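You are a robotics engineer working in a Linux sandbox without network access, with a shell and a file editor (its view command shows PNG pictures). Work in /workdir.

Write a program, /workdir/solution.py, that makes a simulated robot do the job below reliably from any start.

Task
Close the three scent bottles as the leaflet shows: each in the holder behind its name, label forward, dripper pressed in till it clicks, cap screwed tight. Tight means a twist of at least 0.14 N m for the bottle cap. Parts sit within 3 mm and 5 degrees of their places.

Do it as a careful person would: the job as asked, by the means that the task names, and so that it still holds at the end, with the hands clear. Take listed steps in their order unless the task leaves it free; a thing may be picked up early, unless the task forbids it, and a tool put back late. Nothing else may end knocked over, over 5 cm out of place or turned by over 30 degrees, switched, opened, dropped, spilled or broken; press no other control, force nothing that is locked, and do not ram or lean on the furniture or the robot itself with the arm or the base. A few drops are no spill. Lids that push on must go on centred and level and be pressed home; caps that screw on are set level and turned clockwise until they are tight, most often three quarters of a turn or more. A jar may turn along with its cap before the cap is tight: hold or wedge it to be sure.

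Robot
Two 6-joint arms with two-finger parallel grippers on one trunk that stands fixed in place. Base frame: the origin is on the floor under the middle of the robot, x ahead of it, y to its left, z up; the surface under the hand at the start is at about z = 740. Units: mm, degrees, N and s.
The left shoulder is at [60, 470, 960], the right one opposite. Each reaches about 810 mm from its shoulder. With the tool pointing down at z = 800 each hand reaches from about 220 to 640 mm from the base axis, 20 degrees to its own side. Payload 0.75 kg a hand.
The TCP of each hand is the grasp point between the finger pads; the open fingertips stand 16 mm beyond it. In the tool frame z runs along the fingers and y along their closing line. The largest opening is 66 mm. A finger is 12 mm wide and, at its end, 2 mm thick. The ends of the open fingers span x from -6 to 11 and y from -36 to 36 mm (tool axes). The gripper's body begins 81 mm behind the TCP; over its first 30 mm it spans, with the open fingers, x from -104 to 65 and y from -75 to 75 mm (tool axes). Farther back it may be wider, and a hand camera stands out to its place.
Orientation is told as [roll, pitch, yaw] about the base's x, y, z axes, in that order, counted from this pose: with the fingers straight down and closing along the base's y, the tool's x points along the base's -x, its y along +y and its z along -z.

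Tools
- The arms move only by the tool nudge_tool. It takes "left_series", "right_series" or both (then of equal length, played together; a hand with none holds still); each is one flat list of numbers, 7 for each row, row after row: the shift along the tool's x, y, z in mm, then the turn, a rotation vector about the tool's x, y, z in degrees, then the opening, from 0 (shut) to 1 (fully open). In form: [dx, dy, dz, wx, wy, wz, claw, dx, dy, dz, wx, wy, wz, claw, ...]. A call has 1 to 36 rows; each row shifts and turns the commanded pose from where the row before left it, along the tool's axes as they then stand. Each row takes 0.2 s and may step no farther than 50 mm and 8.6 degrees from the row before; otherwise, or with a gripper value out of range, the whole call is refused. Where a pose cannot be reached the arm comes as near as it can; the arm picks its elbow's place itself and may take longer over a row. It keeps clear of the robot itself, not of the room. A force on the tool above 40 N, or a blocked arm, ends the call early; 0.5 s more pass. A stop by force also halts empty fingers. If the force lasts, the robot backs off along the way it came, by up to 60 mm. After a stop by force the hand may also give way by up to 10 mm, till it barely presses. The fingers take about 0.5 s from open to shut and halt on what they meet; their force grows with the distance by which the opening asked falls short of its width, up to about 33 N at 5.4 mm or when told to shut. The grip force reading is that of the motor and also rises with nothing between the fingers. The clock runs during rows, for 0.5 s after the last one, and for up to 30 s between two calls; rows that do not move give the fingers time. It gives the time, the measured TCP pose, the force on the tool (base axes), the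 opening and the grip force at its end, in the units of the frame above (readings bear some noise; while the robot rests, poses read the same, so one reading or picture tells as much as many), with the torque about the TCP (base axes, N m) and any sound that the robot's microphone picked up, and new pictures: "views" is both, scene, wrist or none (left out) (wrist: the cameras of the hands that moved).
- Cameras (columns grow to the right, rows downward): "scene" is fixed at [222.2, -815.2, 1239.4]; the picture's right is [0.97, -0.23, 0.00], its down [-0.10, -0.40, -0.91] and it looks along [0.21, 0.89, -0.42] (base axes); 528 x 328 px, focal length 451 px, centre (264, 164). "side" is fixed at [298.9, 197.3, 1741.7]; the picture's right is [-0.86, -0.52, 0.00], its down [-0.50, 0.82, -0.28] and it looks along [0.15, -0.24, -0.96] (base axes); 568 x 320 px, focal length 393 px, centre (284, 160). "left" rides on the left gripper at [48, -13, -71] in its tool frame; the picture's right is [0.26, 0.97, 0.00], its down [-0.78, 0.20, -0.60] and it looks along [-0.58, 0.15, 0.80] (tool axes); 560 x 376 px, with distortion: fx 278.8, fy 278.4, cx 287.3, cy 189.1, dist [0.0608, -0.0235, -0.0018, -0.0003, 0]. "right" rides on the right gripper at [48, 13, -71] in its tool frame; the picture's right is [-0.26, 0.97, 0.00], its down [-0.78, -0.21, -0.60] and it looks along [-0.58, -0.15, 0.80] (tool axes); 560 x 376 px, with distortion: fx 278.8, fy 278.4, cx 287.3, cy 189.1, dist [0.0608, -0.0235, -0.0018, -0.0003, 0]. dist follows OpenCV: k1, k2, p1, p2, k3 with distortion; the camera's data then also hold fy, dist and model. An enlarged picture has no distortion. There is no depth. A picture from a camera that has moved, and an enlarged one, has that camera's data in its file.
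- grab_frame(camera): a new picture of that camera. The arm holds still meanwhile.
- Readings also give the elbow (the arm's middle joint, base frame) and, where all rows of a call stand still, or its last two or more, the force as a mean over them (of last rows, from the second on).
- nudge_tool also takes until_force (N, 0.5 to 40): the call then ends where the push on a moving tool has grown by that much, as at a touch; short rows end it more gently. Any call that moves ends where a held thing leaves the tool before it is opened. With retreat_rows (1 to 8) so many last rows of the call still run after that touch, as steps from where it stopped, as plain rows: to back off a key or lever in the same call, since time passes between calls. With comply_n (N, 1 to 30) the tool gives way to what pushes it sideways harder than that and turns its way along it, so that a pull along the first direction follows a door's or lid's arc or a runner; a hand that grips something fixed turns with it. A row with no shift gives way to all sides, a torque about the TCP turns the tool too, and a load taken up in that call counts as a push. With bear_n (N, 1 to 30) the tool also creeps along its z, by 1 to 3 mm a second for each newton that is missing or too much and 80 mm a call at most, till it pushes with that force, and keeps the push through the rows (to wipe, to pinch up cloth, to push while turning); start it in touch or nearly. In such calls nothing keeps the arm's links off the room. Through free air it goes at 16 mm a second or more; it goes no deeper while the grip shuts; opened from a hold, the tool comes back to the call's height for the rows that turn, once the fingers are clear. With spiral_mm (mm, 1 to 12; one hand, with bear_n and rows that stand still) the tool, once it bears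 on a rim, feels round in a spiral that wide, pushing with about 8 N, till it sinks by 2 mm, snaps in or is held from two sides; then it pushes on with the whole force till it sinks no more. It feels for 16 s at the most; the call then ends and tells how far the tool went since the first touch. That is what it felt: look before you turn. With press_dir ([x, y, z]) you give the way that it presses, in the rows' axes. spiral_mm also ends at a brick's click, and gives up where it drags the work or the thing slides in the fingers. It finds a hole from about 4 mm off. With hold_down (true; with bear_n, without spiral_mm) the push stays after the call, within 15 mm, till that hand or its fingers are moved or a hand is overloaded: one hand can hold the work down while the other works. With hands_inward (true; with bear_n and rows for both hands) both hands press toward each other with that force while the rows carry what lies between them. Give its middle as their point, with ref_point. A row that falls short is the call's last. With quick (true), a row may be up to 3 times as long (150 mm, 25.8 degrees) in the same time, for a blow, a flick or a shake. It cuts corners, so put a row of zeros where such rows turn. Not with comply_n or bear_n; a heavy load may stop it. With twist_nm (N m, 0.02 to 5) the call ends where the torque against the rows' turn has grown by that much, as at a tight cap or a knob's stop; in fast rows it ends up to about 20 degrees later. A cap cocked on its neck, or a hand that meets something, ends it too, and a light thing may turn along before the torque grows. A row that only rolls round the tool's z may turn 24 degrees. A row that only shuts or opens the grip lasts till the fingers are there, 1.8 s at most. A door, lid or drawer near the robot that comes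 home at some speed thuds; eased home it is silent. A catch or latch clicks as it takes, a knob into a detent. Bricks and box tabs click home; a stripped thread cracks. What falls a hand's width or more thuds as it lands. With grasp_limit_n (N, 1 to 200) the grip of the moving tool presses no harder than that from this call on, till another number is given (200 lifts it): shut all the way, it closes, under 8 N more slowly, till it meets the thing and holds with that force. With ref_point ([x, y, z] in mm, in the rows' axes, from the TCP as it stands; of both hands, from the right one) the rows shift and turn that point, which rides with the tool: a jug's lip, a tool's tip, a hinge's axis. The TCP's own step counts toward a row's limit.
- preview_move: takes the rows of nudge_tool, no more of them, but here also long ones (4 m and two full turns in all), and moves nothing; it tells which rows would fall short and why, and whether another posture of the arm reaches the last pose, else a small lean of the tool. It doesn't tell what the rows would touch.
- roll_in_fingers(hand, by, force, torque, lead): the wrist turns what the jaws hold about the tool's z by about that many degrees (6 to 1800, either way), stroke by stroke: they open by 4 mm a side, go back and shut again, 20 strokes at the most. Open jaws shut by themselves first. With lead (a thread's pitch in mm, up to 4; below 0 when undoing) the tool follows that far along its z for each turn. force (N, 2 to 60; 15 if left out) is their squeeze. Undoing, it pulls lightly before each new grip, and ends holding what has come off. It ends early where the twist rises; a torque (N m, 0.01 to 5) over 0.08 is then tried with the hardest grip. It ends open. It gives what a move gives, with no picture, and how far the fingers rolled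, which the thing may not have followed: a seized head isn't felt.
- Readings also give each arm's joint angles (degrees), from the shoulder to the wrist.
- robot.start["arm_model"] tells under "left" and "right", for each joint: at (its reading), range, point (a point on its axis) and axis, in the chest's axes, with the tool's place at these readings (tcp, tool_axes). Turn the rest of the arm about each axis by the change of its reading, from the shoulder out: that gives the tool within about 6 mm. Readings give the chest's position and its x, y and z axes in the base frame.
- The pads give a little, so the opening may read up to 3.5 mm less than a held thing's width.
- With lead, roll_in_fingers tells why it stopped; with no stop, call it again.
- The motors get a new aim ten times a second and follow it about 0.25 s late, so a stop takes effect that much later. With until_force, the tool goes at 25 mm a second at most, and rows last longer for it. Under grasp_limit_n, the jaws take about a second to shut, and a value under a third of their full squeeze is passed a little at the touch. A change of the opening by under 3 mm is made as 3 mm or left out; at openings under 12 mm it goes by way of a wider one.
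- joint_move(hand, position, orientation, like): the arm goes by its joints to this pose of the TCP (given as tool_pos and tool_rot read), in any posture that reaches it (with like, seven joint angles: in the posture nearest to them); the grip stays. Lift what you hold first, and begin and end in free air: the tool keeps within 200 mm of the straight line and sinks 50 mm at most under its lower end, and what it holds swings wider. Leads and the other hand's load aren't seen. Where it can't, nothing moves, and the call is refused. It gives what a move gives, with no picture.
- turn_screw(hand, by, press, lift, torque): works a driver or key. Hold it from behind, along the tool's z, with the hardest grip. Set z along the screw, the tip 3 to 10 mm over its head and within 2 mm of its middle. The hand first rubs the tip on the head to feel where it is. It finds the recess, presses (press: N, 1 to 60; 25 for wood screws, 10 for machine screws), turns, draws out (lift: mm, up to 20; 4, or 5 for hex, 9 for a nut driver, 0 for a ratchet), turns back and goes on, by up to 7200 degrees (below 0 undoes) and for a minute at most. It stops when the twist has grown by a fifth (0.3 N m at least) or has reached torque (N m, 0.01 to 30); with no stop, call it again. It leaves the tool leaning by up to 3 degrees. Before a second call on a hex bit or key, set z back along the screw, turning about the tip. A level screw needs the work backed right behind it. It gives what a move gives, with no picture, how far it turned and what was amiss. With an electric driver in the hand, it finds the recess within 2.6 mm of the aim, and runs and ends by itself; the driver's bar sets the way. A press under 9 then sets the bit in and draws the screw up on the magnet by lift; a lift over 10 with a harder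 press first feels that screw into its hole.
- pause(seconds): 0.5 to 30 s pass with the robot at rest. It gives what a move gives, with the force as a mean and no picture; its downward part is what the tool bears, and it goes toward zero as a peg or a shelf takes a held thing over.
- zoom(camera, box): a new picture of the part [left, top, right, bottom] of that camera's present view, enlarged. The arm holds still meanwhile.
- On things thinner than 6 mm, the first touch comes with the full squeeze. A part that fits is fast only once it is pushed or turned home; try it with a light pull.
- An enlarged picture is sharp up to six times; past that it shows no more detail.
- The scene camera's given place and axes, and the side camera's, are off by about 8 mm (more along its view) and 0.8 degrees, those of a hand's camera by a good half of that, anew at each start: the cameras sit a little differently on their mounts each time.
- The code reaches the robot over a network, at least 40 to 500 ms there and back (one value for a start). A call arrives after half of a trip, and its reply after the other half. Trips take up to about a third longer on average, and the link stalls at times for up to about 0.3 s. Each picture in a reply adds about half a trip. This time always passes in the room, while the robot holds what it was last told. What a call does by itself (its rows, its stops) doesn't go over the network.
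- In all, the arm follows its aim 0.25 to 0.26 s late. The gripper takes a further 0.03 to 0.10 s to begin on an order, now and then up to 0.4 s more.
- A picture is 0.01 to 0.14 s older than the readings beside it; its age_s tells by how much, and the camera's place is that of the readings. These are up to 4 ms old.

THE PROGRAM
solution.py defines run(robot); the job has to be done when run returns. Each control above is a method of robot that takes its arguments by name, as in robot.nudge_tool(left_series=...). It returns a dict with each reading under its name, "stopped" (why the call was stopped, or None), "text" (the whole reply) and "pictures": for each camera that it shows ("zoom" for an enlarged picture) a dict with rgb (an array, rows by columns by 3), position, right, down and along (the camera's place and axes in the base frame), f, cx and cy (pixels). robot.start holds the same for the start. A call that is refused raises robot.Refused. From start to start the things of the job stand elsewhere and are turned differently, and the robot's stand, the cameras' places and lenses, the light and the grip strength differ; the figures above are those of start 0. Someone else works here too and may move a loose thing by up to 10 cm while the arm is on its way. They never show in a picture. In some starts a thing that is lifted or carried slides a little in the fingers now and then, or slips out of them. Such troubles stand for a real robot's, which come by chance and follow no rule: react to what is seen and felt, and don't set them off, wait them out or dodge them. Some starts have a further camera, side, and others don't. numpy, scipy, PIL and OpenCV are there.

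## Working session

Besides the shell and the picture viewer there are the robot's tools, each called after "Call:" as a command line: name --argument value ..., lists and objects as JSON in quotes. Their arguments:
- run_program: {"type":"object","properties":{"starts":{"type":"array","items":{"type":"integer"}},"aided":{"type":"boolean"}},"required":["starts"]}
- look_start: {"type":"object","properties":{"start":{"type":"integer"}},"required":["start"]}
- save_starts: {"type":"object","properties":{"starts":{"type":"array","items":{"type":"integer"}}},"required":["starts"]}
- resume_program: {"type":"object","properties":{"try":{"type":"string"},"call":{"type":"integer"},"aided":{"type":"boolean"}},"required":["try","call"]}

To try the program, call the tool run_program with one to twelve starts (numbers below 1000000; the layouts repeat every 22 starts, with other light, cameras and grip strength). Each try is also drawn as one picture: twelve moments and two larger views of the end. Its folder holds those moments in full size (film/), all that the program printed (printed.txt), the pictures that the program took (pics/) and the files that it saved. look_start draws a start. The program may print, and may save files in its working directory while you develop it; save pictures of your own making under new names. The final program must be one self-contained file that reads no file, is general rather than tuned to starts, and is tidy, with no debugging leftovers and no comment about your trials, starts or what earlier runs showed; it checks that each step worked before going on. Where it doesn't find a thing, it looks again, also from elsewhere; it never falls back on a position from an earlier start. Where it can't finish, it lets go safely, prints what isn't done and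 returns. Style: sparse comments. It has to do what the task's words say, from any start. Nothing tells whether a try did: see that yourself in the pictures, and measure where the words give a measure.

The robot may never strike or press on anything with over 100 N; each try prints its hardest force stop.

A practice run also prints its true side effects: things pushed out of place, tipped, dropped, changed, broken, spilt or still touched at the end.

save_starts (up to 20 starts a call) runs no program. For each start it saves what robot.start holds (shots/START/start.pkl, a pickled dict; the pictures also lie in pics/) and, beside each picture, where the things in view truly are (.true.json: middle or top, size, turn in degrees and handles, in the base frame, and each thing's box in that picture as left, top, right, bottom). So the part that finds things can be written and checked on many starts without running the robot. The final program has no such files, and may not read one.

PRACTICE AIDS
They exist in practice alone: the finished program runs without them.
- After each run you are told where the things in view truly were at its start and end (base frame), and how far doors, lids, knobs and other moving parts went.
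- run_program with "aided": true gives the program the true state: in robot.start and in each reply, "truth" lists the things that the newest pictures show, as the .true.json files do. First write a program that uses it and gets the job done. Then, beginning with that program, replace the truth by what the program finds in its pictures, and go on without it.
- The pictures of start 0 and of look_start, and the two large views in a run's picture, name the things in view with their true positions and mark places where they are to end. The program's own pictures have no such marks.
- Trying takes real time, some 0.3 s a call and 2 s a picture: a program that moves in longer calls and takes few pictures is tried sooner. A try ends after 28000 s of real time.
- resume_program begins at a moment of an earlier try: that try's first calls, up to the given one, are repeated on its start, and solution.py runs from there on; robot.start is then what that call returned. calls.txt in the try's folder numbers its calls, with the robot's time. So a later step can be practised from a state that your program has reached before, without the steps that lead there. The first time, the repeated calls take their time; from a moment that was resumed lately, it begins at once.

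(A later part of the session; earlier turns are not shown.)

```bash
cd /workdir && cat src/c_view.py src/d_arm.py
```

```text
# ---------------------------------------------------------------- pictures and model fitting

def camera_pose(picture):
    axes = np.array([picture["right"], picture["down"], picture["along"]]).T
    return Pose(Rotation.from_matrix(axes).as_matrix(), picture["position"])


def sample(image, uv, border=0.0):
    flat = np.ascontiguousarray(uv, np.float32).reshape(-1, 2)
    size = len(flat)
    grid = np.pad(flat, ((0, -size % 512 + 512), (0, 0))).reshape(-1, 512, 2)
    out = cv2.remap(image, grid, None, cv2.INTER_LINEAR, borderValue=(border,) * 3)
    return out.reshape(-1, *image.shape[2:])[:size].reshape(uv.shape[:-1] + image.shape[2:])


def depth_inside(polygon, points):
    """How far the points lie inside a convex polygon; negative outside."""
    side = unit(np.roll(polygon, -1, 0) - polygon)
    inward = np.c_[-side[:, 1], side[:, 0]]
    return (points @ inward.T - (polygon * inward).sum(1)).min(1)


class View:
    """A picture with its camera's pose; screens are solids, such as fingers, that spoil edges."""

    def __init__(self, picture, pose=None, slack=(0,) * 6, screens=()):
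        self.rgb = np.asarray(picture["rgb"])
        self.image = cv2.GaussianBlur(self.rgb.astype(np.float32), (0, 0), 0.7)
        self.focal = vec(picture["f"], picture.get("fy") or picture["f"])
        self.centre = vec(picture["cx"], picture["cy"])
        self.size = vec(self.rgb.shape[1], self.rgb.shape[0])
        dist = picture.get("dist")
        self.dist = None if dist is None else np.array(dist, float)
        self.pose = pose or camera_pose(picture)
        self.slack, self.screens = np.array(slack, float), list(screens)

    def flat(self, points):
        local = (points - self.pose.p) @ self.pose.R
        return local[..., :2] / np.maximum(local[..., 2:], 1e-3)

    def depth(self, points):
        return (points - self.pose.p) @ self.pose.R[:, 2]

    def pixel(self, xy):
        xy = np.clip(xy, -30, 30)
        if self.dist is not None:
            k1, k2, p1, p2 = self.dist[:4]
            x, y = np.clip(xy[..., 0], -2, 2), np.clip(xy[..., 1], -2, 2)
            r2 = np.minimum(x * x + y * y, 2.2)
            xy = xy * (1 + k1 * r2 + k2 * r2 * r2)[..., None] + np.stack(
                [2 * p1 * x * y + p2 * (r2 + 2 * x * x), p1 * (r2 + 2 * y * y) + 2 * p2 * x * y], -1)
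        return xy * self.focal + self.centre

    def project(self, points):
        return self.pixel(self.flat(points))

    def within(self, uv, margin=2.0):
        return ((uv >= margin) & (uv <= self.size - 1 - margin)).all(-1)

    def hull(self, points):
        """The outline of a convex solid, and the points that make it."""
        points = points[self.depth(points) > 3]
        if len(points) < 4:
            return None, None
        xy = self.flat(points)
        index = cv2.convexHull((xy * 1000).astype(np.float32), returnPoints=False)[:, 0]
        index = index[norm(xy[index] - xy[np.roll(index, 1)]) > 1e-6]
        return (xy[index], points[index]) if len(index) > 2 else (None, None)

    def mask(self, solids, grow=2):
        out = np.zeros(self.rgb.shape[:2], np.uint8)
        for solid in solids:
            polygon, _ = self.hull(solid)
            if polygon is not None:
                dense = polygon[:, None] + np.linspace(0, 1, 8)[:-1, None] * (np.roll(polygon, -1, 0) - polygon)[:, None]
                cv2.fillPoly(out, [np.round(self.pixel(dense.reshape(-1, 2))).astype(np.int32)], 1)
        return cv2.dilate(out, np.ones((2 * grow + 1,) * 2, np.uint8)) > 0


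def outline_samples(view, body, others, spacing):
    """Visible edge samples of a body: points, outward directions in the picture, colour weights."""
    hulls = [view.hull(solid) for solid in body.solids()]
    if any(polygon is None for polygon, _ in hulls):
        return None
    margin = 1.5 / view.focal[0]
    points, outward, colours = [np.zeros((0, 3))], [np.zeros((0, 2))], [np.zeros((0, 3))]
    for k, (polygon, corners) in enumerate(hulls if body.shape.colour is not None else ()):
        side = np.roll(polygon, -1, 0) - polygon
        ends = np.cumsum(norm(side)) * view.focal[0]
        at = np.linspace(0, ends[-1], int(np.clip(ends[-1] / spacing, 12, 140)), endpoint=False)
        i = np.searchsorted(ends, at, side="right")
        share = 1 - (ends[i] - at) / (norm(side)[i] * view.focal[0])
        found = corners[i] + share[:, None] * (np.roll(corners, -1, 0)[i] - corners[i])
        keep = np.ones(len(found), bool)
        for other, _ in hulls[:k] + hulls[k + 1:]:
            keep &= depth_inside(other, view.flat(found)) < -margin
        points.append(found[keep])
        outward.append(unit(side[i][keep])[:, ::-1] * vec(1, -1))
        colours.append(np.tile(body.shape.colour, (keep.sum(), 1)))
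    for where, out, facing, colour in body.shape.marks:
        where, out, facing = body.pose(where), out @ body.pose.R.T, body.pose.R @ facing
        if unit(view.pose.p - where.mean(0)) @ facing > 0.22:
            xy = view.flat(where)
            across = unit(view.flat(where + 0.2 * np.cross(out, facing)) - xy)[:, ::-1] * vec(1, -1)
            points.append(where)
            outward.append(across * np.sign(((view.flat(where + 0.2 * out) - xy) * across).sum(1))[:, None])
            colours.append(np.tile(colour, (len(where), 1)))
    points, outward, colours = np.vstack(points), np.vstack(outward), np.vstack(colours)
    xy = view.flat(points)
    keep = view.within(view.pixel(xy), 4)
    for polygon, distance in others:
        if keep.any():
            keep &= (depth_inside(polygon, xy) < -2.5 * margin) | (view.depth(points) < distance)
    return (points[keep], outward[keep], colours[keep]) if keep.sum() > 3 else None


def find_edges(view, uv, outward, colours, reach):
    """Offsets along the normals to the best colour step, and how clear each step is."""
    steps = np.arange(-np.ceil(reach) - 1.5, np.ceil(reach) + 1.6, 0.5)
    tangent = outward[:, ::-1] * vec(1, -1)
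    grid = (uv[:, None, None] + steps[:, None, None] * outward[:, None, None]
            + vec(-1.2, 0, 1.2)[:, None] * tangent[:, None, None])
    profile = sample(view.image, np.clip(grid, 0, view.size - 1)).mean(2)
    change = (profile[:, :-3] - profile[:, 3:]) / (profile.mean((1, 2)) + 25)[:, None, None]
    score = np.maximum((change * colours[:, None]).sum(2), 0.35 * norm(change))
    at = (steps[:-3] + steps[3:]) / 2
    peak = np.zeros(score.shape, bool)
    peak[:, 1:-1] = (score[:, 1:-1] >= score[:, :-2]) & (score[:, 1:-1] > score[:, 2:])
    worth = np.where(peak, np.sqrt(score) * np.exp(-0.4 * (at / reach) ** 2), 0)
    rows, i = np.arange(len(uv)), np.clip(worth.argmax(1), 1, len(at) - 2)
    before, best, after = score[rows, i - 1], score[rows, i], score[rows, i + 1]
    offset = at[i] + 0.25 * np.clip((before - after) / np.minimum(before - 2 * best + after, -1e-6), -1, 1)
    return offset, np.where(peak[rows, i], np.clip((best - 0.02) / 0.06, 0, 1), 0)


def edge_rows(view, points, outward):
    """Change of the edge offsets for a shift of the points, in pixels for each mm."""
    uv = view.project(points)
    return np.stack([((view.project(points + 0.1 * axis) - uv) * outward).sum(1) * 10 for axis in np.eye(3)], 1)


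def adjust(views, bodies, reaches=(4, 2.5, 1.5, 1, 1), blockers=()):
    """Move bodies and cameras, each within its slack, till the models lie on the pictures' edges."""
    items = list(bodies) + list(views)
    anchor = bodies[0].pose(bodies[0].pivot)
    slack = np.concatenate([item.slack for item in items])
    axes = [body.axes for body in bodies] + [np.eye(3)] * len(views)
    free = slack > 0
    moved = np.zeros(len(slack))
    for reach in reaches:
        pivots = [body.pose(body.pivot) for body in bodies] + [anchor] * len(views)
        rows, offsets, weights, scales, owners = [], [], [], [], []
        for v, view in enumerate(views, len(bodies)):
            screens = [(view.hull(solid)[0], -1e9, None) for solid in view.screens]
            screens += [(view.hull(solid)[0], view.depth(solid.mean(0)), body)
                        for body in list(bodies) + list(blockers) for solid in body.solids()]
            for b, body in enumerate(bodies):
                others = [(polygon, far) for polygon, far, owner in screens if polygon is not None and owner is not body]
                found = outline_samples(view, body, others, 5.0)
                if found is None:
                    continue
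                points, outward, colours = found
                zoom = view.focal[0] / np.median(view.depth(points))
                offset, clear = find_edges(view, view.project(points), outward, colours, np.clip(reach * zoom, 2, 30))
                shift = edge_rows(view, points, outward)
                row = np.zeros((len(points), len(slack)))
                for k, sign in ((b, 1), (v, -1)):
                    swing = np.radians(np.cross(points - pivots[k], shift))
                    row[:, 6 * k:6 * k + 6] = sign * np.c_[swing @ axes[k], shift @ axes[k]]
                rows.append(row[:, free])
                offsets.append(offset)
                weights.append(clear)
                scales.append(np.full(len(points), 0.35 + 0.1 * zoom))
                owners.append(np.full(len(points), b))
        for body in bodies:
            body.match, body.seen = 0.0, 0
        if not rows:
            return
        A, r, clear, scale, owner = (np.concatenate(x) for x in (rows, offsets, weights, scales, owners))
        step = np.zeros(len(slack))
        rest = r
        for soft in max(reach, 1) * vec(2, 1.5, 1, 0.8, 0.7, 0.6) if free.any() else ():
            w = 0.25 * clear / scale ** 2 / (1 + (rest / (scale * soft * 1.5)) ** 2) ** 1.5
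            prior = slack[free] ** -2
            step[free] = np.linalg.solve((A.T * w) @ A + np.diag(prior), (A.T * w) @ r - prior * moved[free])
            rest = r - A @ step[free]
        moved += step
        for k, item in enumerate(items):
            twist, shift = step[6 * k:6 * k + 6].reshape(2, 3) @ axes[k].T
            item.pose = item.pose.turned(twist, pivots[k]).shifted(shift)
        good = (np.abs(rest) < 2 * scale) * clear
        for b, body in enumerate(bodies):
            body.seen = int((owner == b).sum())
            body.match = float(good[owner == b].mean()) if body.seen else 0.0


# ---------------------------------------------------------------- arms

JOINTS = [0, 1, 3, 4, 5, 6]
STIFFNESS = np.radians(vec(43, 265, 227, 10, 37, 10))
WRIST_TO_TCP, UPPER_ARM, UPPER_ARM_BEND, FOREARM, MAX_OPENING = 200.0, 305.8, 11.23, 300.0, 66.0
ERROR_SLACK = np.r_[[2.5] * 6, 0.1, 0.15, 0.3, 0.7, 0.7, 0.3, [5.0] * 3, [0.6] * 3, [8.0] * 3, [0.8] * 3]


class Arm:
    """One arm. Poses are true ones; error holds what calibration found between them and the readings."""

    def __init__(self, robot, side):
        self.robot, self.side, self.sign = robot, side, 1 if side == "left" else -1
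        start = robot.start
        model = start["arm_model"][side]
        chest = Pose(np.array(start["chest axes"]).T, start["chest position"])
        self.zero = np.array(model["at"])[JOINTS]
        self.pivots = chest(np.array(model["point"])[JOINTS])
        self.axes = unit(np.array(model["axis"])[JOINTS] @ chest.R.T)
        self.crosses = np.array([np.cross(np.eye(3), axis) for axis in self.axes])
        self.home = chest @ Pose(Rotation.from_matrix(np.array(model["tool_axes"]).T).as_matrix(), model["tcp"])
        self.first_picture = start["pictures"][side]
        self.mount = self.home.inv() @ camera_pose(self.first_picture)
        self.set_error(np.zeros(len(ERROR_SLACK)))
        self.lag = {1: vec(0.2, 0.6, 0.45, 0.25, 0.3, 0.35), -1: -vec(0.2, 1.7, 0.45, 0.25, 0.3, 0.35)}
        self.q = self.zero.copy()
        self.read(start)
        self.command, self.aim = self.q.copy(), self.chain(self.q)[0]
        self.claw, self.lost_aim = min(self.opening / MAX_OPENING, 1.0), False
        self.held = None

    # kinematics

    def set_error(self, error):
        self.error = error
        self.base = Pose().turned(error[9:12], self.pivots[1]).shifted(error[12:15])
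        self.camera = Pose(turn(error[15:18]) @ self.mount.R, self.mount.p + error[18:21])
        self.shoulder = self.base(self.pivots[1])

    def chain(self, q):
        """The tool's pose as the readings have it, with each joint's pivot and axis."""
        angle = np.radians(q - self.zero)[:, None, None]
        turns = np.eye(3) + np.sin(angle) * self.crosses + (1 - np.cos(angle)) * (self.crosses @ self.crosses)
        R, p = np.eye(3), np.zeros(3)
        pivots, axes = np.empty((6, 3)), np.empty((6, 3))
        for j in range(6):
            pivots[j], axes[j] = R @ self.pivots[j] + p, R @ self.axes[j]
            R = R @ turns[j]
            p = pivots[j] - R @ self.pivots[j]
        return Pose(R @ self.home.R, R @ self.home.p + p), pivots, axes

    def jacobian(self, q):
        tool, pivots, axes = self.chain(q)
        return np.vstack([np.cross(axes, tool.p - pivots).T, axes.T])

    def weight_torques(self, q):
        tool, pivots, axes = self.chain(q)
        centres = np.array([(pivots[1] + 2 * pivots[2]) / 3, (pivots[2] + pivots[4]) / 2, (pivots[4] + tool.p) / 2])
        return vec(*[np.cross((centres[k:] - pivots[j]).sum(0), -0.008 * UP) @ axes[j]
                     for k, j in enumerate((1, 2, 4))])

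    def forward(self, q, torques=None):
        true = q + self.error[:6]
        true[[1, 2, 4]] += self.error[6:9] * (self.weight_torques(q) if torques is None else torques)
        return self.base @ self.chain(true)[0] @ Pose(p=self.error[21:24])

    def solve(self, pose, q, forward=None):
        q = np.array(q, float)
        for _ in range(25):
            now = (forward or self.forward)(q)
            miss = np.r_[(pose.p - now.p) / 200, np.radians(turn_of(pose.R @ now.R.T))]
            if np.abs(miss).max() < 3e-5:
                return q
            J = self.jacobian(q) / vec(200, 200, 200, 1, 1, 1)[:, None]
            step = np.degrees(np.linalg.solve(J.T @ J + 1e-5 * np.eye(6), J.T @ miss))
            q += step * min(1, 15 / np.abs(step).max())
        raise Trouble(f"the {self.side} arm cannot reach {pose.p.round()}")

    def posture(self, p, R):
        """Joint angles, elbow up and wrist bent down, for tool poses; also the wrist's distance from the shoulder."""
        wrist = p - WRIST_TO_TCP * R[..., 2] - self.shoulder
        span = norm(wrist)
        reach = np.clip(span, 50, UPPER_ARM + FOREARM - 1)
        azimuth, drop = heading_of(wrist), np.degrees(np.arccos(wrist[..., 2] / span))
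        upper = drop - np.degrees(np.arccos((reach ** 2 + UPPER_ARM ** 2 - FOREARM ** 2) / (2 * reach * UPPER_ARM)))
        fore = drop + np.degrees(np.arccos((reach ** 2 + FOREARM ** 2 - UPPER_ARM ** 2) / (2 * reach * FOREARM)))
        W = np.swapaxes(tool_axes(azimuth, 180 - fore), -1, -2) @ R
        roll, spin = heading_of(W[..., 2]), np.degrees(np.arctan2(W[..., 2, 1], -W[..., 2, 0]))
        pitch = np.degrees(np.arccos(np.clip(W[..., 2, 2], -1, 1)))
        shoulder = upper - UPPER_ARM_BEND
        q = np.stack([-self.sign * azimuth, shoulder, fore - shoulder, -self.sign * roll, pitch, -self.sign * spin], -1)
        return q - self.error[:6], span

    def room(self, p, R):
        """How far (mm or degrees) tool poses lie inside the arm's comfortable range; negative outside."""
        q, span = self.posture(p, R)
        return np.min([590 - span, span - 250, 2 * (q[..., 4] - 20), 2 * (115 - q[..., 4]), 120 - np.abs(q[..., 3]),
                       160 - np.abs(q[..., 5])], 0)

    # readings and rows

    def read(self, reply):
        self.reply = reply
        angles = reply[self.side + "_tool_rot"]
        told = Pose(Rotation.from_euler("xyz", angles, degrees=True).as_matrix() @ TOOL_DOWN, reply[self.side + "_tool_pos"])
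        q = np.array(reply[self.side + "_joint angles"])[JOINTS]
        J = self.jacobian(q) / vec(1, 1, 1, 0.004, 0.004, 0.004)[:, None]
        now = self.chain(q)[0]
        miss = np.r_[told.p - now.p, np.radians(turn_of(told.R @ now.R.T)) / 0.004]
        self.q = q + np.degrees(np.linalg.solve(J.T @ J + 4e3 * np.eye(6), J.T @ miss))
        self.opening, self.grip = reply[self.side + "_opening"], reply[self.side + "_finger_force"]
        self.force = np.array(reply[self.side + "_wrist_force"], float)
        self.torque = np.array(reply[self.side + "_wrist_torque"], float)

    @property
    def pose(self):
        return self.forward(self.q)

    @property
    def attitude(self):
        """Heading and tilt of the tool."""
        R = self.pose.R
        heading = float(heading_of(np.cross(R[:, 1], UP)))
        return heading, float(np.degrees(np.arctan2(R[:, 2] @ turn(UP * heading)[:, 0], -R[2, 2])))

    def send(self, commands, still=0, **options):
        """Play joint commands as rows, one or more for each. Returns why the call stopped, or None."""
        rows, aims = [], []
        aim = self.aim
        for command in commands:
            target = self.chain(command)[0]
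            shift, twist = target.p - aim.p, turn_of(aim.R.T @ target.R)
            n = int(max(norm(shift) / 45, norm(twist) / 8)) + 1
            for _ in range(n):
                rows.append([*(aim.R.T @ shift / n), *(twist / n), self.claw])
                aim = Pose(aim.R @ turn(twist / n), aim.p + shift / n)
                aims.append((aim, command))
        rows += [[0] * 6 + [self.claw]] * still
        aims += [(aim, commands[-1] if len(commands) else self.command)] * still
        for i in range(0, len(rows), 36):
            series = [float(x) for row in rows[i:i + 36] for x in row]
            self.read(self.robot.nudge_tool(**{self.side + "_series": series}, **options))
            self.aim, self.command = aims[min(i + 36, len(rows)) - 1]
            if self.reply["stopped"]:
                self.command, self.aim, self.lost_aim = self.q.copy(), self.chain(self.q)[0], True
                return self.reply["stopped"]
        return None

    def regain_aim(self):
        """In free air, after a stop: make the commanded pose a known one again."""
        if self.lost_aim:
            aim = self.chain(self.q)[0]
            angles = Rotation.from_matrix(aim.R @ TOOL_DOWN).as_euler("xyz", degrees=True)
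            try:
                reply = self.robot.joint_move(hand=self.side, position=aim.p.tolist(), orientation=angles.tolist(),
                                              like=list(self.reply[self.side + "_joint angles"]))
            except self.robot.Refused:
                return
            self.command, self.aim, self.lost_aim = self.q.copy(), aim, False
            self.read(reply)

    def edge(self, way):
        return np.where(way > 0, self.lag[1], self.lag[-1])

    def give(self, q, force=(0, 0, 0), torque=(0, 0, 0)):
        """The joint offsets that make the tool exert this force and torque."""
        return self.jacobian(q).T @ np.r_[np.array(force) / 1000, torque] / STIFFNESS

    def follow(self, poses, force=(0, 0, 0), learn=True, **options):
        """Go through the poses, a row each, leading every joint by its friction lag."""
        path = [self.q]
        for pose in poses:
            path.append(self.solve(pose, path[-1]))
        lead = np.clip(self.command - self.q, self.lag[-1], self.lag[1])
        commands = []
        for before, q in zip(path, path[1:]):
            lead = lead + (self.edge(q - before) - lead) * np.clip(np.abs(q - before) / 0.06, 0, 1)
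            commands.append(q + lead + self.give(q, force))
        stopped = self.send(commands, **options)
        if learn and not stopped and len(path) > 3:
            way = np.sign(path[-1] - path[-2])
            self.learn(way, (way * (path[-1] - path[-4]) > 0.3) & (way * (path[-1] - path[0]) > 1), 0.4)
        return stopped

    def learn(self, way, moved, rate):
        for j in np.flatnonzero(moved):
            lag = self.lag[int(way[j])]
            lag[j] += rate * (way[j] * np.clip(way[j] * (self.command[j] - self.q[j]), -0.3, 3.5) - lag[j])

    def miss(self, target, point=(0, 0, 0)):
        now, point = self.pose, np.array(point, float)
        return target(point) - now(point), turn_of(target.R @ now.R.T)

    def correct(self, target, point=(0, 0, 0), gain=(0.8, 0.8, 0.6)):
        """One step of feedback towards a pose close by."""
        now = self.pose
        shift, twist = self.miss(target, point)
        twist = 0.5 * twist * np.clip(1 - 0.4 / (norm(twist) + 1e-6), 0, 1)
        step = self.solve(now.turned(twist, now(np.array(point, float))).shifted(shift * gain), self.q) - self.q
        command = self.command + step
        if abs(step[0]) > 0.012:
            way = int(np.sign(step[0]))
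            command[0] = way * max(way * command[0], way * (self.q[0] + step[0] + 0.8 * self.lag[way][0]))
        self.check(self.send([command]))

    def settle(self, target, point=(0, 0, 0), level=0.4, height=1.5, degrees=1.0, tries=14):
        for attempt in range(tries):
            shift, twist = self.miss(target, point)
            allowed = 1 + attempt / tries
            if norm(shift[:2]) < level * allowed and abs(shift[2]) < height * allowed and norm(twist) < degrees * allowed:
                note("settled", attempt, shift, twist)
                return True
            self.correct(target, point)
        note("unsettled", shift, twist)
        return False

    def check(self, stopped):
        if stopped:
            raise Trouble(f"the {self.side} arm was stopped: {stopped}")

    def line(self, target, speed=30.0, start=None):
        """Poses on the straight way to a target, easing in and out."""
        start = start or self.pose
        shift, twist = target.p - start.p, turn_of(target.R @ start.R.T)
        n = int(1.5 * max(norm(shift) / speed, 4 * norm(twist) / speed)) + 2
        return [Pose(turn(twist * s) @ start.R, start.p + shift * s)
                for s in 0.5 - 0.5 * np.cos(np.linspace(0, np.pi, n + 1)[1:])]

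    def move(self, target, speed=30.0):
        self.check(self.follow(self.line(target, speed)))

    def route(self, start, target, speed=35.0):
        """Poses from start to target: the tip goes straight and the wrist's joints turn evenly."""
        (q0, _), (q1, _) = self.posture(start.p, start.R), self.posture(target.p, target.R)
        q0, q1 = self.solve(start, q0), self.solve(target, q1)
        n = int(1.5 * max(norm(target.p - start.p), 4 * np.abs(q1 - q0).max()) / speed) + 2
        poses = []
        for s in 0.5 - 0.5 * np.cos(np.linspace(0, np.pi, n + 1)[1:-1]):
            q, p = q0 + s * (q1 - q0), start.p + s * (target.p - start.p)
            for _ in range(4):
                R = self.forward(q).R
                pose = self.pulled_in(Pose(R, p), 595)
                q[:3] = self.posture(pose.p, R)[0][:3]
            poses.append(pose)
        return poses + [target]

    def sweep(self, p, heading, tilt, speed=35.0):
        self.check(self.follow(self.route(self.pose, Pose(tool_axes(heading, tilt), p), speed)))

    def pulled_in(self, pose, span):
        """The pose, drawn level towards the shoulder as far as needed to bring the wrist within a span."""
        wrist = pose.p - WRIST_TO_TCP * pose.R[:, 2] - self.shoulder
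        excess = norm(wrist[:2]) - np.sqrt(max(span ** 2 - wrist[2] ** 2, 1))
        return pose.shifted(-max(excess, 0) * unit(wrist * vec(1, 1, 0)))

    def set_opening(self, millimetres, **options):
        self.claw = float(np.clip(millimetres / MAX_OPENING, 0, 1))
        return self.send([], still=2, **options)

    # pictures

    def finger_solids(self):
        pose = self.pose
        return [pose(part) for part in finger_parts(self.opening)]

    def snap(self, region=None):
        """A picture of the hand's camera; enlarged to the given points, if any."""
        self.read(self.robot.pause(seconds=0.5))
        pose = self.pose @ self.camera
        if region is None:
            picture = self.robot.grab_frame(camera=self.side)["pictures"][self.side]
        else:
            whole = View(self.first_picture, pose)
            uv = np.clip(whole.project(region), 0, whole.size)
            half = np.maximum((uv.max(0) - uv.min(0)) / 2, whole.size / 10)
            centre = np.clip((uv.max(0) + uv.min(0)) / 2, half, whole.size - half)
            frame = [int(round(x)) for x in (*(centre - half), *(centre + half))]
            picture = self.robot.zoom(camera=self.side, box=frame)["pictures"]["zoom"]
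        view = View(picture, pose, screens=self.finger_solids())
        view.arm, view.q, view.opening = self, self.q, self.opening
        return view
```

```bash
cd /workdir && cat src/e_calib.py src/f_cell.py dev/dbg.py dev/x1.py dev/t4.py dev/lib.py dev/build.py dev/mont.py
```

```text
# ---------------------------------------------------------------- calibration on the holder

def plane_grid(x, y, z, step):
    X, Y = np.meshgrid(np.arange(x[0], x[1], step), np.arange(y[0], y[1], step), indexing="ij")
    return np.stack([X, Y, np.full(X.shape, float(z))], -1)


def tag_masks(image):
    r, g, b = np.moveaxis(image / (image.sum(-1, keepdims=True) + 30), -1, 0)
    return [(g - r > 0.04) & (g - b > 0.04), (b - r > 0.08) & (b - g > 0.01), (r - g > 0.2) & (g - b < 0.09)]


def spot_holder(view, orders, x=(350, 700), y=(-330, 280), yaws=range(-20, 21, 4)):
    """Search for the row of three name tags. Returns score, colour order, pose and apparent scale."""
    grid = plane_grid(x, y, TABLE + HOLDER_HEIGHT, 2.0)
    masks = [mask.astype(np.float32) for mask in tag_masks(sample(view.image, view.project(grid)))]
    dx, dy = np.meshgrid(np.arange(-20, 21) * 2.0, np.arange(-24, 25) * 2.0, indexing="ij")
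    best = (0.0, None, None, 1.0)
    for yaw, scale in itertools.product(yaws, (0.9, 1.0, 1.1)):
        R = turn(UP * yaw)
        across, along = np.abs(dx * R[0, 0] + dy * R[1, 0]) / scale, np.abs(dx * R[0, 1] + dy * R[1, 1]) / scale
        inside, near = (across < 11) & (along < 33), (across < 18) & (along < 40)
        kernel = (np.where(inside, 1, -1.0 * near) / inside.sum()).astype(np.float32)
        fits = [np.clip(cv2.filter2D(mask, -1, kernel, borderType=cv2.BORDER_CONSTANT), -0.2, 1) for mask in masks]
        pitch = np.round(R[:2, 1] * POCKET_PITCH * scale / 2).astype(int)
        for order in orders:
            score = sum(np.roll(fits[scent], pitch * (slot - 1), (0, 1)) for slot, scent in enumerate(order))
            if score.max() > best[0]:
                tag = grid[np.unravel_index(score.argmax(), score.shape)]
                best = (float(score.max()), order, Pose(R, tag + R @ vec(TAG_AHEAD, 0, -HOLDER_HEIGHT)), scale)
    return best


def fit_fingers(views):
    """Where the open fingertips are in the camera's own axes, from pictures with changing background."""
    arm, opening = views[0].arm, views[0].opening
    view = View(arm.first_picture, arm.mount)
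    view.image = np.mean([v.image for v in views], 0)
    share = np.linspace(0.12, 0.88, 12)[:, None]
    lines = [(edge + vec(0, opening / 2, 0)) * vec(1, side, 1) for side in (-1, 1) for edge in FINGER_EDGES]
    points = np.vstack([a + share * (b - a) for a, b in lines])
    ahead = points + np.repeat([unit(b - a) for a, b in lines], len(share), 0)
    inside = np.repeat([vec(2, side * (opening / 2 + 2), 0) for side in (-1, 1)], 3 * len(share), 0)

    def outward():
        normal = unit(view.project(ahead) - view.project(points))[:, ::-1] * vec(1, -1)
        return normal * np.sign(((view.project(points) - view.project(inside)) * normal).sum(1))[:, None]

    def place(x):
        view.pose = Pose(turn(x[:3]) @ arm.mount.R, arm.mount.p + x[3:])

    grey = cv2.GaussianBlur(np.log(view.image[..., 0] + 20), (0, 0), 1.5)
    shifts = box(np.arange(-20, 21, 1.5), np.arange(-14, 15, 1.0), np.arange(-22, 23, 1.5))
    uv, normal = view.project(points[::2] - shifts[:, None]), outward()[::2]
    contrast = np.minimum(sample(grey, uv + 3 * normal) - sample(grey, uv - 3 * normal), 0.6).mean(1)
    x = np.r_[0, 0, 0, shifts[contrast.argmax()]]
    for reach in (6, 4, 3, 2):
        place(x)
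        uv, normal = view.project(points), outward()
        offset, clear = find_edges(view, uv, normal, np.tile(DARK, (len(uv), 1)), reach)

        def residual(x):
            place(x)
            return np.r_[(((view.project(points) - uv) * normal).sum(1) - offset) * clear, 1.5 * x[:3]]

        x = least_squares(residual, x, loss="soft_l1", f_scale=0.3).x
    place(x)
    tips = np.array([[3.5, -opening / 2, 16], [3.5, opening / 2, 16]])
    return tips, view.pose.inv()(tips), view.pose


def locate_camera(view, holder, order):
    """Correct a view's pose by the holder in it. Returns whether the holder was seen well."""
    x, y = holder.pose.p[:2]
    score, _, seen, scale = spot_holder(view, [order], (x - 140, x + 70), (y - 200, y + 200),
                                        holder.pose.yaw + np.arange(-9, 10, 3))
    if score < 0.9:
        return False
    top = UP * HOLDER_HEIGHT
    local = seen.inv() @ view.pose
    placed = holder.pose @ Pose(local.R, top + (local.p - top) / scale)
    view.screens = [(placed @ view.pose.inv())(solid) for solid in view.screens]
    view.pose = placed
    for reaches in ((6, 5, 4), (3, 2, 1.5, 1, 1)):
        before, view.slack = view.pose, vec(5, 5, 5, 20, 20, 20)
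        adjust([view], [holder], reaches)
        view.screens = [(view.pose @ before.inv())(solid) for solid in view.screens]
    view.slack = np.zeros(6)
    return holder.match > 0.6 and holder.seen > 110


def calibrate(arms, sights, fingers, holder):
    """Fit both arms' errors, and the holder's place, to camera poses measured against the holder."""
    n = len(ERROR_SLACK)
    centre = UP * HOLDER_HEIGHT
    torques = [view.arm.weight_torques(view.q) for view, _ in sights]

    def residual(x):
        placed = standing(x[0], x[1], TABLE, x[2]).inv()
        out = []
        for k, arm in enumerate(arms):
            arm.set_error(x[3 + k * n:3 + (k + 1) * n])
            tips, measured, _ = fingers[arm.side]
            out += [arm.error / ERROR_SLACK, (arm.camera.inv()(tips) - measured).ravel() / 0.2]
        for (view, measured), torque in zip(sights, torques):
            camera = placed @ view.arm.forward(view.q, torque) @ view.arm.camera
            out += [(camera.inv()(centre) - measured.inv()(centre)) / 0.4, turn_of(camera.R @ measured.R.T) / 0.12]
        return np.concatenate(out)

    x = np.r_[holder.pose.p[:2], holder.pose.yaw, np.concatenate([arm.error for arm in arms])]
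    x = least_squares(residual, x, loss="soft_l1", f_scale=2.0, x_scale=np.r_[5, 5, 1, ERROR_SLACK, ERROR_SLACK],
                      ftol=1e-4, max_nfev=25).x
    misses = residual(x)[-6 * len(sights):].reshape(-1, 6)
    holder.pose = standing(x[0], x[1], TABLE, x[2])
    return np.sqrt((misses ** 2).mean(1))


# ---------------------------------------------------------------- the work place

CALIBRATION_VIEWS = ((0, 8, 935), (25, 25, 920), (-20, 38, 905), (-45, 30, 910), (-45, 8, 950), (-70, 42, 905),
                     (-90, 25, 925), (-105, 10, 960))


class Cell:
    def __init__(self, robot):
        self.robot = robot
        self.arms = [Arm(robot, "left"), Arm(robot, "right")]
        self.holder, self.order = None, None
        self.views = []

    def other(self, arm):
        return self.arms[arm is self.arms[0]]

    def park(self, arm):
        arm.sweep(vec(340, 380 * arm.sign, 990), -20 * arm.sign, 5, 45)

    def aimed(self, arm, target, heading, tilt, height):
        """The reachable tool pose at this height that comes nearest to showing the target between the fingers."""
        R = tool_axes(heading, tilt)
        sight = R @ unit(vec(0, 0, 22) - arm.camera.p)
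        camera = R @ arm.camera.p + UP * height
        p = target + sight * (camera[2] - target[2]) / sight[2] - R @ arm.camera.p
        return arm.pulled_in(Pose(R, p), 575)

    def find_holder(self):
        orders = list(itertools.permutations(range(3)))
        found = [spot_holder(View(picture), orders) for picture in self.robot.start["pictures"].values()]
        for arm, y in itertools.product(self.arms, (40, 160, -60)):
            if max(f[0] for f in found) > 1.6:
                break
            self.park(self.other(arm))
            arm.sweep(vec(370, y * arm.sign, 990), -10 * arm.sign, 15)
            found.append(spot_holder(arm.snap(), orders))
        score, self.order, pose, _ = max(found, key=lambda f: f[0])
        if score < 1.2:
            raise Trouble("the holder was not found")
        self.holder = Body(holder_shape(self.order), pose)

    def calibrate(self):
        sights, fingers = [], {}
        target = self.holder.pose(vec(-20, 0, HOLDER_HEIGHT))
        for arm in self.arms:
            self.park(self.other(arm))
            arm.set_opening(MAX_OPENING)
            views = []
            for heading, tilt, height in CALIBRATION_VIEWS:
                pose = self.aimed(arm, target, heading * arm.sign, tilt, height)
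                if arm.room(pose.p, pose.R) > 0:
                    arm.sweep(pose.p, heading * arm.sign, tilt)
                    views.append(arm.snap())
            fingers[arm.side] = fit_fingers(views)
            for view in views:
                view.pose = arm.forward(view.q) @ fingers[arm.side][2]
                if locate_camera(view, self.holder, self.order):
                    sights.append((view, self.holder.pose.inv() @ view.pose))
            if sum(view.arm is arm for view, _ in sights) < 4:
                raise Trouble(f"the {arm.side} camera did not see the holder well enough")
            self.views += views
        misses = calibrate(self.arms, sights, fingers, self.holder)
        note("calibration", misses, self.holder.pose.p, self.holder.pose.yaw, *[arm.error for arm in self.arms])
        for view in self.views:
            tool = view.arm.forward(view.q)
            view.pose, view.screens = tool @ view.arm.camera, [tool(part) for part in finger_parts(view.opening)]


import pickle, time, traceback
np.set_printoptions(precision=2, suppress=True, linewidth=220)
REC = []
CLOCK = [0.0, 0]
def note(*a):
    print(f"[{CLOCK[0]:.0f}s #{CLOCK[1]}]", *[round(float(x), 2) if isinstance(x, (float, np.floating)) else x for x in a])
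class Tap:
    def __init__(s, robot):
        s._r = robot; s.start = robot.start; s.Refused = robot.Refused; s.truth = robot.start.get('truth')
    def __getattr__(s, name):
        f = getattr(s._r, name)
        def call(**kw):
            r = f(**kw); CLOCK[1] += 1
            if 'time_s' in r: CLOCK[0] = r['time_s']
            if r.get('truth'): s.truth = r['truth']
            REC.append((name, kw, {k: v for k, v in r.items() if k != 'pictures'}, {c: {k: v for k, v in p.items() if k != 'rgb'} for c, p in (r.get('pictures') or {}).items()}))
            known = ('time_s', 'left_', 'right_', 'chest', 'left joints', 'right joints', 'taken', 'stops so far')
            extra = [l for l in r['text'].split('\n') if not l.startswith(known)]
            if extra and name not in ('zoom', 'grab_frame'): note('TEXT', name, extra)
            return r
        return call
def save(**kw):
    pickle.dump(dict(rec=REC, **kw), open('log.pkl', 'wb'))
def dump(v, tag=''):
    return dict(tag=tag, side=v.arm.side, q=v.q, opening=v.opening, R=v.pose.R, p=v.pose.p, screens=v.screens,
                pic=dict(rgb=v.rgb, f=v.focal[0], fy=v.focal[1], cx=v.centre[0], cy=v.centre[1], dist=v.dist))
def undump(d):
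    v = View(d['pic'], Pose(d['R'], d['p']), screens=d['screens']); v.tag, v.side, v.q, v.opening = d['tag'], d['side'], d['q'], d['opening']
    return v
def things(robot, name):
    out = {}
    for p in robot.start['truth'] if isinstance(robot.start['truth'], list) else []:
        if name in p['name']: out[tuple(p['centre'])] = p
    return list(out.values())
class Pk(pickle.Pickler):
    def persistent_id(s, o):
        if isinstance(o, Tap): return ('robot',)
        if isinstance(o, type) and o.__name__ in globals() and globals()[o.__name__] is o and o.__module__ == Pose.__module__: return ('class', o.__name__)
        for n in ('CAP', 'DRIPPER'):
            if o is globals()[n]: return ('class', n)
    def reducer_override(s, o):
        if type(o).__name__ == 'View':
            return (object.__new__, (type(o),), {k: v for k, v in o.__dict__.items() if k != 'image'})
        return NotImplemented
def checkpoint(obj):
    Pk(open(f'state{CLOCK[1]}.pkl', 'wb')).dump((CLOCK, obj)); note('CHECKPOINT')
def restore(robot, path):
    class Up(pickle.Unpickler):
        def persistent_load(s, i): return robot if i[0] == 'robot' else globals()[i[1]]
    clock, obj = Up(open(path, 'rb')).load(); CLOCK[:] = clock
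    return obj
View.__getattr__ = lambda s, n: s.__dict__.setdefault('image', cv2.GaussianBlur(s.rgb.astype(np.float32), (0, 0), 0.7)) if n == 'image' else object.__getattribute__(s, n)
def overlay(v,bodies,k=1):
    im=cv2.resize(np.ascontiguousarray(v.rgb),None,fx=k,fy=k,interpolation=cv2.INTER_CUBIC)
    for b in bodies:
        others=[(v.hull(s)[0],-1e9) for s in v.screens if v.hull(s)[0] is not None]
        others+=[(v.hull(s)[0],v.depth(s.mean(0))) for o in bodies if o is not b for s in o.solids() if v.hull(s)[0] is not None]
        f=outline_samples(v,b,others,5.0)
        if f is None: continue
        for u in v.project(f[0]): cv2.circle(im,tuple(np.round(((u+.5)*k-.5)*8).astype(int)),5,(0,255,255),-1,cv2.LINE_AA,3)
    return im
def shot(views,bodies,tag=''):
    ims=[overlay(v,bodies) for v in views]; h=max(i.shape[0] for i in ims)
    cv2.imwrite(f'v{CLOCK[1]:04d}{tag}.jpg',np.hstack([np.pad(i,((0,h-i.shape[0]),(0,0),(0,0))) for i in ims])[...,::-1],[1,90])
def truth(robot,name):
    return [(t['centre'],t['yaw'],t['tilt']) for t in robot.truth or [] if name in t['name']]
def desc(P): return f'{P.p.round(2)} yaw {P.yaw:.2f} lean {P.R[:2,2].__mul__(57.3).round(2)}'
TIP=vec(3.5,0,16)
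def around(body,grow=12): return body.pose(box(*zip(body.shape.points.min(0)-grow,body.shape.points.max(0)+grow)))
def see(c,arm,b,slack,reaches=(4,2.5,1.5,1,1),tag=''):
    v=arm.snap(around(b)); b.slack=np.array(slack,float); b.axes=np.eye(3); b.pivot=b.shape.middle
    adjust([v],[b],reaches); shot([v],[b],tag); note('see',desc(b.pose),b.match,b.seen); return v
def in_hand(c,arm,b,watch=None,others=(),zone=None):
    b.pose=arm.pose@arm.grasp; b.slack=vec(.5,4,2,1.5,.4,1.5); b.axes=arm.pose.R; b.pivot=arm.grasp.inv()(TIP)
    zone=around(b) if zone is None else zone
    vs=[arm.snap(zone)]; b.pose=arm.pose@arm.grasp
    if watch:
        vs.append(watch.snap(zone)); vs[1].slack=vec(.4,.4,.4,1.5,1.5,1.5); vs[1].screens+=arm.finger_solids(); vs[0].slack=vec(.2,.2,.2,.5,.5,.5)
    before=b.pose
    adjust(vs,[b,*others],(3,2,1.5,1,.7)); shot(vs,[b,*others]); arm.grasp=arm.pose.inv()@b.pose
    note('hand',desc(b.pose),'moved',b.pose.p-before.p,b.match,b.seen,[(desc(o.pose),round(o.match,2)) for o in others[1:]],'grip',arm.opening,arm.grip)
def pick(c,arm,b,h,th,z,opening,force,yaw=0):
    R=tool_axes(h,th); G=lambda: Pose(R,b.pose(UP*z)-R@TIP)
    arm.sweep(np.r_[G().p[:2],max(arm.pose.p[2],880)],h,th); arm.set_opening(opening)
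    arm.move(G().shifted(UP*(b.shape.height-z+20)),20)
    see(c,arm,b,(0,0,yaw,6,6,1.5))
    arm.move(G(),6); see(c,arm,b,(0,0,yaw,2,2,1)); arm.settle(G(),TIP,0.5,0.8)
    see(c,arm,b,(0,0,yaw,1,1,.5))
    arm.grasp=arm.pose.inv()@b.pose
    arm.set_opening(0,grasp_limit_n=force); in_hand(c,arm,b)
    arm.move(arm.pose.shifted(UP*12),5); in_hand(c,arm,b)
def carry(c,arm,b,goal,high,hover):
    arm.move(arm.pose.shifted(UP*(high-b.pose.p[2])),15)
    T=goal@arm.grasp.inv()
    arm.move(T.shifted(UP*(high-goal.p[2])),20); arm.move(T.shifted(UP*hover),10)
def run(robot):
    robot=Tap(robot);c=restore(robot,'/workdir/runs/009_start0/state52.pkl');L,R=c.arms;c.holder.axes=np.eye(3)
    try:
        c.B=[Body(bottle_shape(0),standing(539,190,740,13)),Body(bottle_shape(1),standing(631,68,740,78)),Body(bottle_shape(2),standing(351,122,740,27))]
        for i,arm,h,th,w,wh,wt in((2,R,64,28,L,-60,45),(0,L,-29,26,R,50,40)):
            b=c.B[i];c.park(w)
            pick(c,arm,b,h,th,85,50,25,8)
            goal=c.holder.pose@standing(0,(1-i)*72,30)
            carry(c,arm,b,goal,790,8)
            W=c.aimed(w,goal(UP*25),wh,wt,885);w.sweep(W.p+UP*40,wh,wt);w.move(W)
            zone=goal(box((-55,35),(-50,50),(0,75)))
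            point=lambda:arm.grasp.p
            in_hand(c,arm,b,w,[c.holder],zone)
            for dz in(3,):
                arm.settle(goal.shifted(UP*dz)@arm.grasp.inv(),point(),.3,1,.6);in_hand(c,arm,b,w,[c.holder],zone)
            arm.settle(goal.shifted(UP*2)@arm.grasp.inv(),point(),.3,1,.6)
            for dz in(-4,-12,-22,-28,-32):
                T=goal.shifted(UP*dz)@arm.grasp.inv()
                arm.move(T,2);note('down',dz,*arm.miss(T,point()),arm.force,arm.torque);in_hand(c,arm,b,w,[c.holder],zone)
            arm.set_opening(45);see(c,arm,b,(2,2,3,2,2,3));note(truth(robot,'scent bottle'))
            arm.move(arm.pose.shifted(UP*70));w.move(w.pose.shifted(UP*50));checkpoint(c)
    except Exception: traceback.print_exc(file=__import__('sys').stdout)
    save()
import sys,pickle,time
sys.path.insert(0,'/workdir/dev')
exec(open('/workdir/dev/core.py').read()); exec(open('/workdir/dev/dbg.py').read())
from mont import mont
def overlay(v,bodies,k=1,blockers=()):
    im=cv2.resize(np.ascontiguousarray(v.rgb),None,fx=k,fy=k,interpolation=cv2.INTER_CUBIC)
    for b in bodies:
        others=[(v.hull(s)[0],-1e9) for s in v.screens if v.hull(s)[0] is not None]
        f=outline_samples(v,b,others,5.0)
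        if f is None: continue
        for u in v.project(f[0]): cv2.circle(im,tuple(np.round(((u+.5)*k-.5)*8).astype(int)),6,(0,255,255),-1,cv2.LINE_AA,3)
    return im
def show(ims,cols,scale=1,out='/tmp/m.png'): cv2.imwrite(out,mont([i[...,::-1] for i in ims],cols,scale))
import sys,glob
src=''.join(open(f).read() for f in sorted(glob.glob('/workdir/src/*.py')))
open('/workdir/dev/core.py','w').write(src)
if len(sys.argv)>1:
    extra=''.join(open('/workdir/dev/'+f).read() for f in sys.argv[1:] if f!='final')
    open('/workdir/solution.py','w').write(src+extra)
import sys,pickle,numpy as np,cv2
def mont(ims,cols,scale=1):
    h=max(i.shape[0] for i in ims); w=max(i.shape[1] for i in ims)
    rows=(len(ims)+cols-1)//cols
    o=np.zeros((rows*h,cols*w,3),np.uint8)
    for k,i in enumerate(ims):
        o[k//cols*h:k//cols*h+i.shape[0],k%cols*w:k%cols*w+i.shape[1]]=i
    return cv2.resize(o,None,fx=scale,fy=scale,interpolation=cv2.INTER_CUBIC) if scale!=1 else o
if __name__=='__main__':
    out=sys.argv[1];cols=int(sys.argv[2]);sc=float(sys.argv[3])
    cv2.imwrite(out,mont([cv2.imread(f) for f in sys.argv[4:]],cols,sc))
```

```bash
cd /workdir && cat runs/011_start0/printed.txt | head -80; tail -5 runs/011_start0/calls.txt; head -5 runs/011_start0/calls.txt; wc -l runs/011_start0/calls.txt; ls start0 start0/pics shots/0 shots/0/pics
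```

```text
[93s #58] see [348.99 121.55 737.94] yaw 27.79 lean [0. 0.] 0.94 111
[97s #61] see [349.7  121.65 737.74] yaw 26.43 lean [0. 0.] 0.87 150
[101s #65] settled 4 [-0.1  -0.02 -0.15] [0.47 0.12 0.12]
[102s #67] see [349.43 121.75 737.58] yaw 26.64 lean [0. 0.] 0.88 147
[105s #70] hand [351.42 121.11 737.81] yaw 26.60 lean [ 0.09 -0.06] moved [ 0.24 -0.84  0.83] 0.97 119 [] grip 20.5 22.7
[108s #73] hand [351.88 118.9  743.86] yaw 26.68 lean [0.13 0.7 ] moved [-0.06 -0.07  0.  ] 0.97 119 [] grip 20.5 22.8
[125s #82] hand [ 536.08 -105.75  773.39] yaw 0.22 lean [-0.02 -0.39] moved [ 0.01 -0.22 -0.37] 0.96 228 [] grip 20.5 22.6
[131s #89] settled 7 [-0.35 -0.08  0.55] [-0.01 -0.18  0.11]
[134s #93] hand [ 537.57 -105.43  772.21] yaw -0.23 lean [0.24 0.03] moved [-0.02 -0.12 -0.05] 0.96 232 [] grip 20.5 23.1
[134s #93] settled 0 [-0.05  0.03 -0.21] [ 0.03 -0.24  0.21]
[136s #94] down -4 [ 0.52 -0.27  0.34] [ 0.01 -0.26 -0.14] [ 1.1 -0.2  3.1] [-0.18  0.2   0.02]
[138s #98] hand [ 537.02 -105.1   765.37] yaw 0.22 lean [ 0.13 -0.07] moved [-0.09  0.15  0.11] 0.92 232 [] grip 20.5 23.3
[141s #99] down -12 [ 0.2  -0.27  0.72] [-0.08 -0.25  0.2 ] [ 0.8 -0.8  2.8] [-0.08  0.23 -0.02]
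[144s #103] hand [ 537.23 -105.86  756.65] yaw -0.27 lean [0.51 0.53] moved [-0.1  -0.61 -0.24] 0.92 221 [] grip 20.5 22.8
[146s #104] down -22 [-2.06 -1.66 -0.6 ] [-0.24  0.28 -0.17] [2.9 1.7 8.6] [-0.23  0.38  0.02]
[149s #108] hand [ 537.89 -105.08  749.11] yaw 0.25 lean [0.63 0.36] moved [-1.78 -1.21  0.5 ] 0.86 210 [] grip 20.5 23.0
[151s #109] down -28 [-3.78 -2.79 -7.22] [-0.83  0.4   0.09] [ 3.3  1.6 11.8] [-0.2   0.37  0.06]
[154s #113] hand [ 537.64 -105.34  749.57] yaw 0.20 lean [1.8  0.91] moved [-3.82 -2.81  0.43] 0.89 209 [] grip 20.5 22.8
[157s #114] down -32 [ -2.97  -2.14 -11.18] [-0.8   0.69 -0.09] [7.7 4.  4.6] [-0.25  0.37  0.  ]
[159s #118] hand [ 537.84 -105.08  749.19] yaw 0.15 lean [0.96 0.31] moved [-2.55 -1.72  0.02] 0.9 205 [] grip 20.5 23.1
[162s #121] see [ 537.91 -104.96  748.87] yaw 0.25 lean [-0.38  0.3 ] 0.94 139
[162s #121] [([539.0, 193.0, 788.0], -77.0, 0), ([631.0, 71.0, 788.0], -12.0, 0), ([538.0, -101.0, 796.0], -90.0, 0), ([819.0, 77.0, 873.0], -85.0, 0)]
[165s #123] CHECKPOINT
[176s #129] see [538.53 189.91 740.76] yaw 12.92 lean [0. 0.] 0.98 130
[180s #132] see [538.52 189.89 740.57] yaw 12.91 lean [0. 0.] 0.9 165
[189s #143] settled 11 [-0.2  -0.59  1.35] [-0.24 -0.25 -0.08]
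[191s #145] see [538.62 190.21 740.56] yaw 13.03 lean [0. 0.] 0.89 168
[194s #148] hand [539.69 190.55 740.85] yaw 12.85 lean [-0.23  0.48] moved [0.25 0.45 1.28] 0.92 143 [] grip 20.5 22.5
[197s #151] hand [536.36 190.83 746.36] yaw 12.86 lean [0.55 0.34] moved [ 0.24 -0.09 -0.01] 0.95 144 [] grip 20.5 22.0
[211s #160] hand [536.14  39.6  774.21] yaw 0.32 lean [ 0.54 -0.21] moved [-0.18  0.2  -0.13] 0.95 261 [] grip 20.5 22.9
[224s #174] unsettled [-1.36  1.09 -1.51] [-0.18 -0.25 -0.21]
[227s #178] hand [540.25  36.87 770.11] yaw 0.84 lean [-1.39  1.15] moved [ 2.7  -2.22  0.22] 0.95 260 [] grip 20.5 22.8
[239s #192] unsettled [-0.88  0.25 -0.12] [0.06 0.17 0.1 ]
[241s #193] down -4 [ 3.11 -1.91  5.62] [-0.48 -0.72 -0.2 ] [ 2.7 -1.5  2.6] [0.32 0.22 0.05]
[244s #197] hand [537.25  38.83 759.62] yaw 1.18 lean [-0.96  0.56] moved [ 2.76 -1.68 -0.27] 0.93 253 [] grip 20.5 22.2
[246s #198] down -12 [0.57 0.18 1.31] [ 0.16  0.03 -0.11] [-15.9  14.4  -1.1] [-0.08 -0.13 -0.02]
[248s #202] hand [537.08  38.6  756.56] yaw 0.15 lean [ 0.03 -0.01] moved [-0.15  0.2  -0.02] 0.92 248 [] grip 20.5 22.1
[251s #203] down -22 [ 0.36 -0.1  -0.94] [ 0.2  -0.2  -0.03] [-1.4  0.5  7. ] [0.34 0.19 0.  ]
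[253s #207] hand [537.38  38.54 748.95] yaw 0.43 lean [0.16 0.13] moved [-0.11  0.17  0.11] 0.89 232 [] grip 20.5 22.4
[256s #208] down -28 [-2.43  1.23 -6.79] [0.27 0.48 0.15] [-7.8  8.6 11.2] [0.13 0.08 0.06]
[258s #212] hand [537.79  38.59 749.24] yaw 0.11 lean [ 0.89 -0.47] moved [-2.23  1.24  0.44] 0.88 230 [] grip 20.1 22.3
[262s #213] down -32 [ -3.25   1.82 -11.55] [0.05 0.85 0.7 ] [ 12.2 -11.7   6.9] [ 0.24  0.5  -0.1 ]
[264s #217] hand [537.81  38.77 749.68] yaw 0.11 lean [ 0.99 -1.18] moved [-3.16  2.07  0.14] 0.91 226 [] grip 20.1 22.3
[267s #220] see [537.64  38.87 748.72] yaw 1.25 lean [-0.32 -0.19] 0.88 164
[267s #220] [([538.0, 42.0, 796.0], -89.0, 0), ([631.0, 71.0, 788.0], -12.0, 0), ([538.0, -101.0, 796.0], -90.0, 0), ([819.0, 77.0, 873.0], -85.0, 0)]
[270s #222] CHECKPOINT
218 266.0 s nudge_tool
219 267.1 s pause
220 267.3 s zoom
221 269.1 s nudge_tool
222 270.5 s nudge_tool
1 3.8 s nudge_tool
2 4.9 s nudge_tool
3 7.3 s nudge_tool
4 8.5 s pause
5 8.7 s grab_frame
222 runs/011_start0/calls.txt
shots/0:
pics
start.pkl

shots/0/pics:
000_left.json
000_left.png
000_left.true.json
000_right.json
000_right.png
000_right.true.json
000_scene.json
000_scene.png
000_scene.true.json
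000_side.json
000_side.png
000_side.true.json

start0:
pics

start0/pics:
000_left.json
000_left.png
000_right.json
000_right.png
000_scene.json
000_scene.png
000_side.json
000_side.png
```

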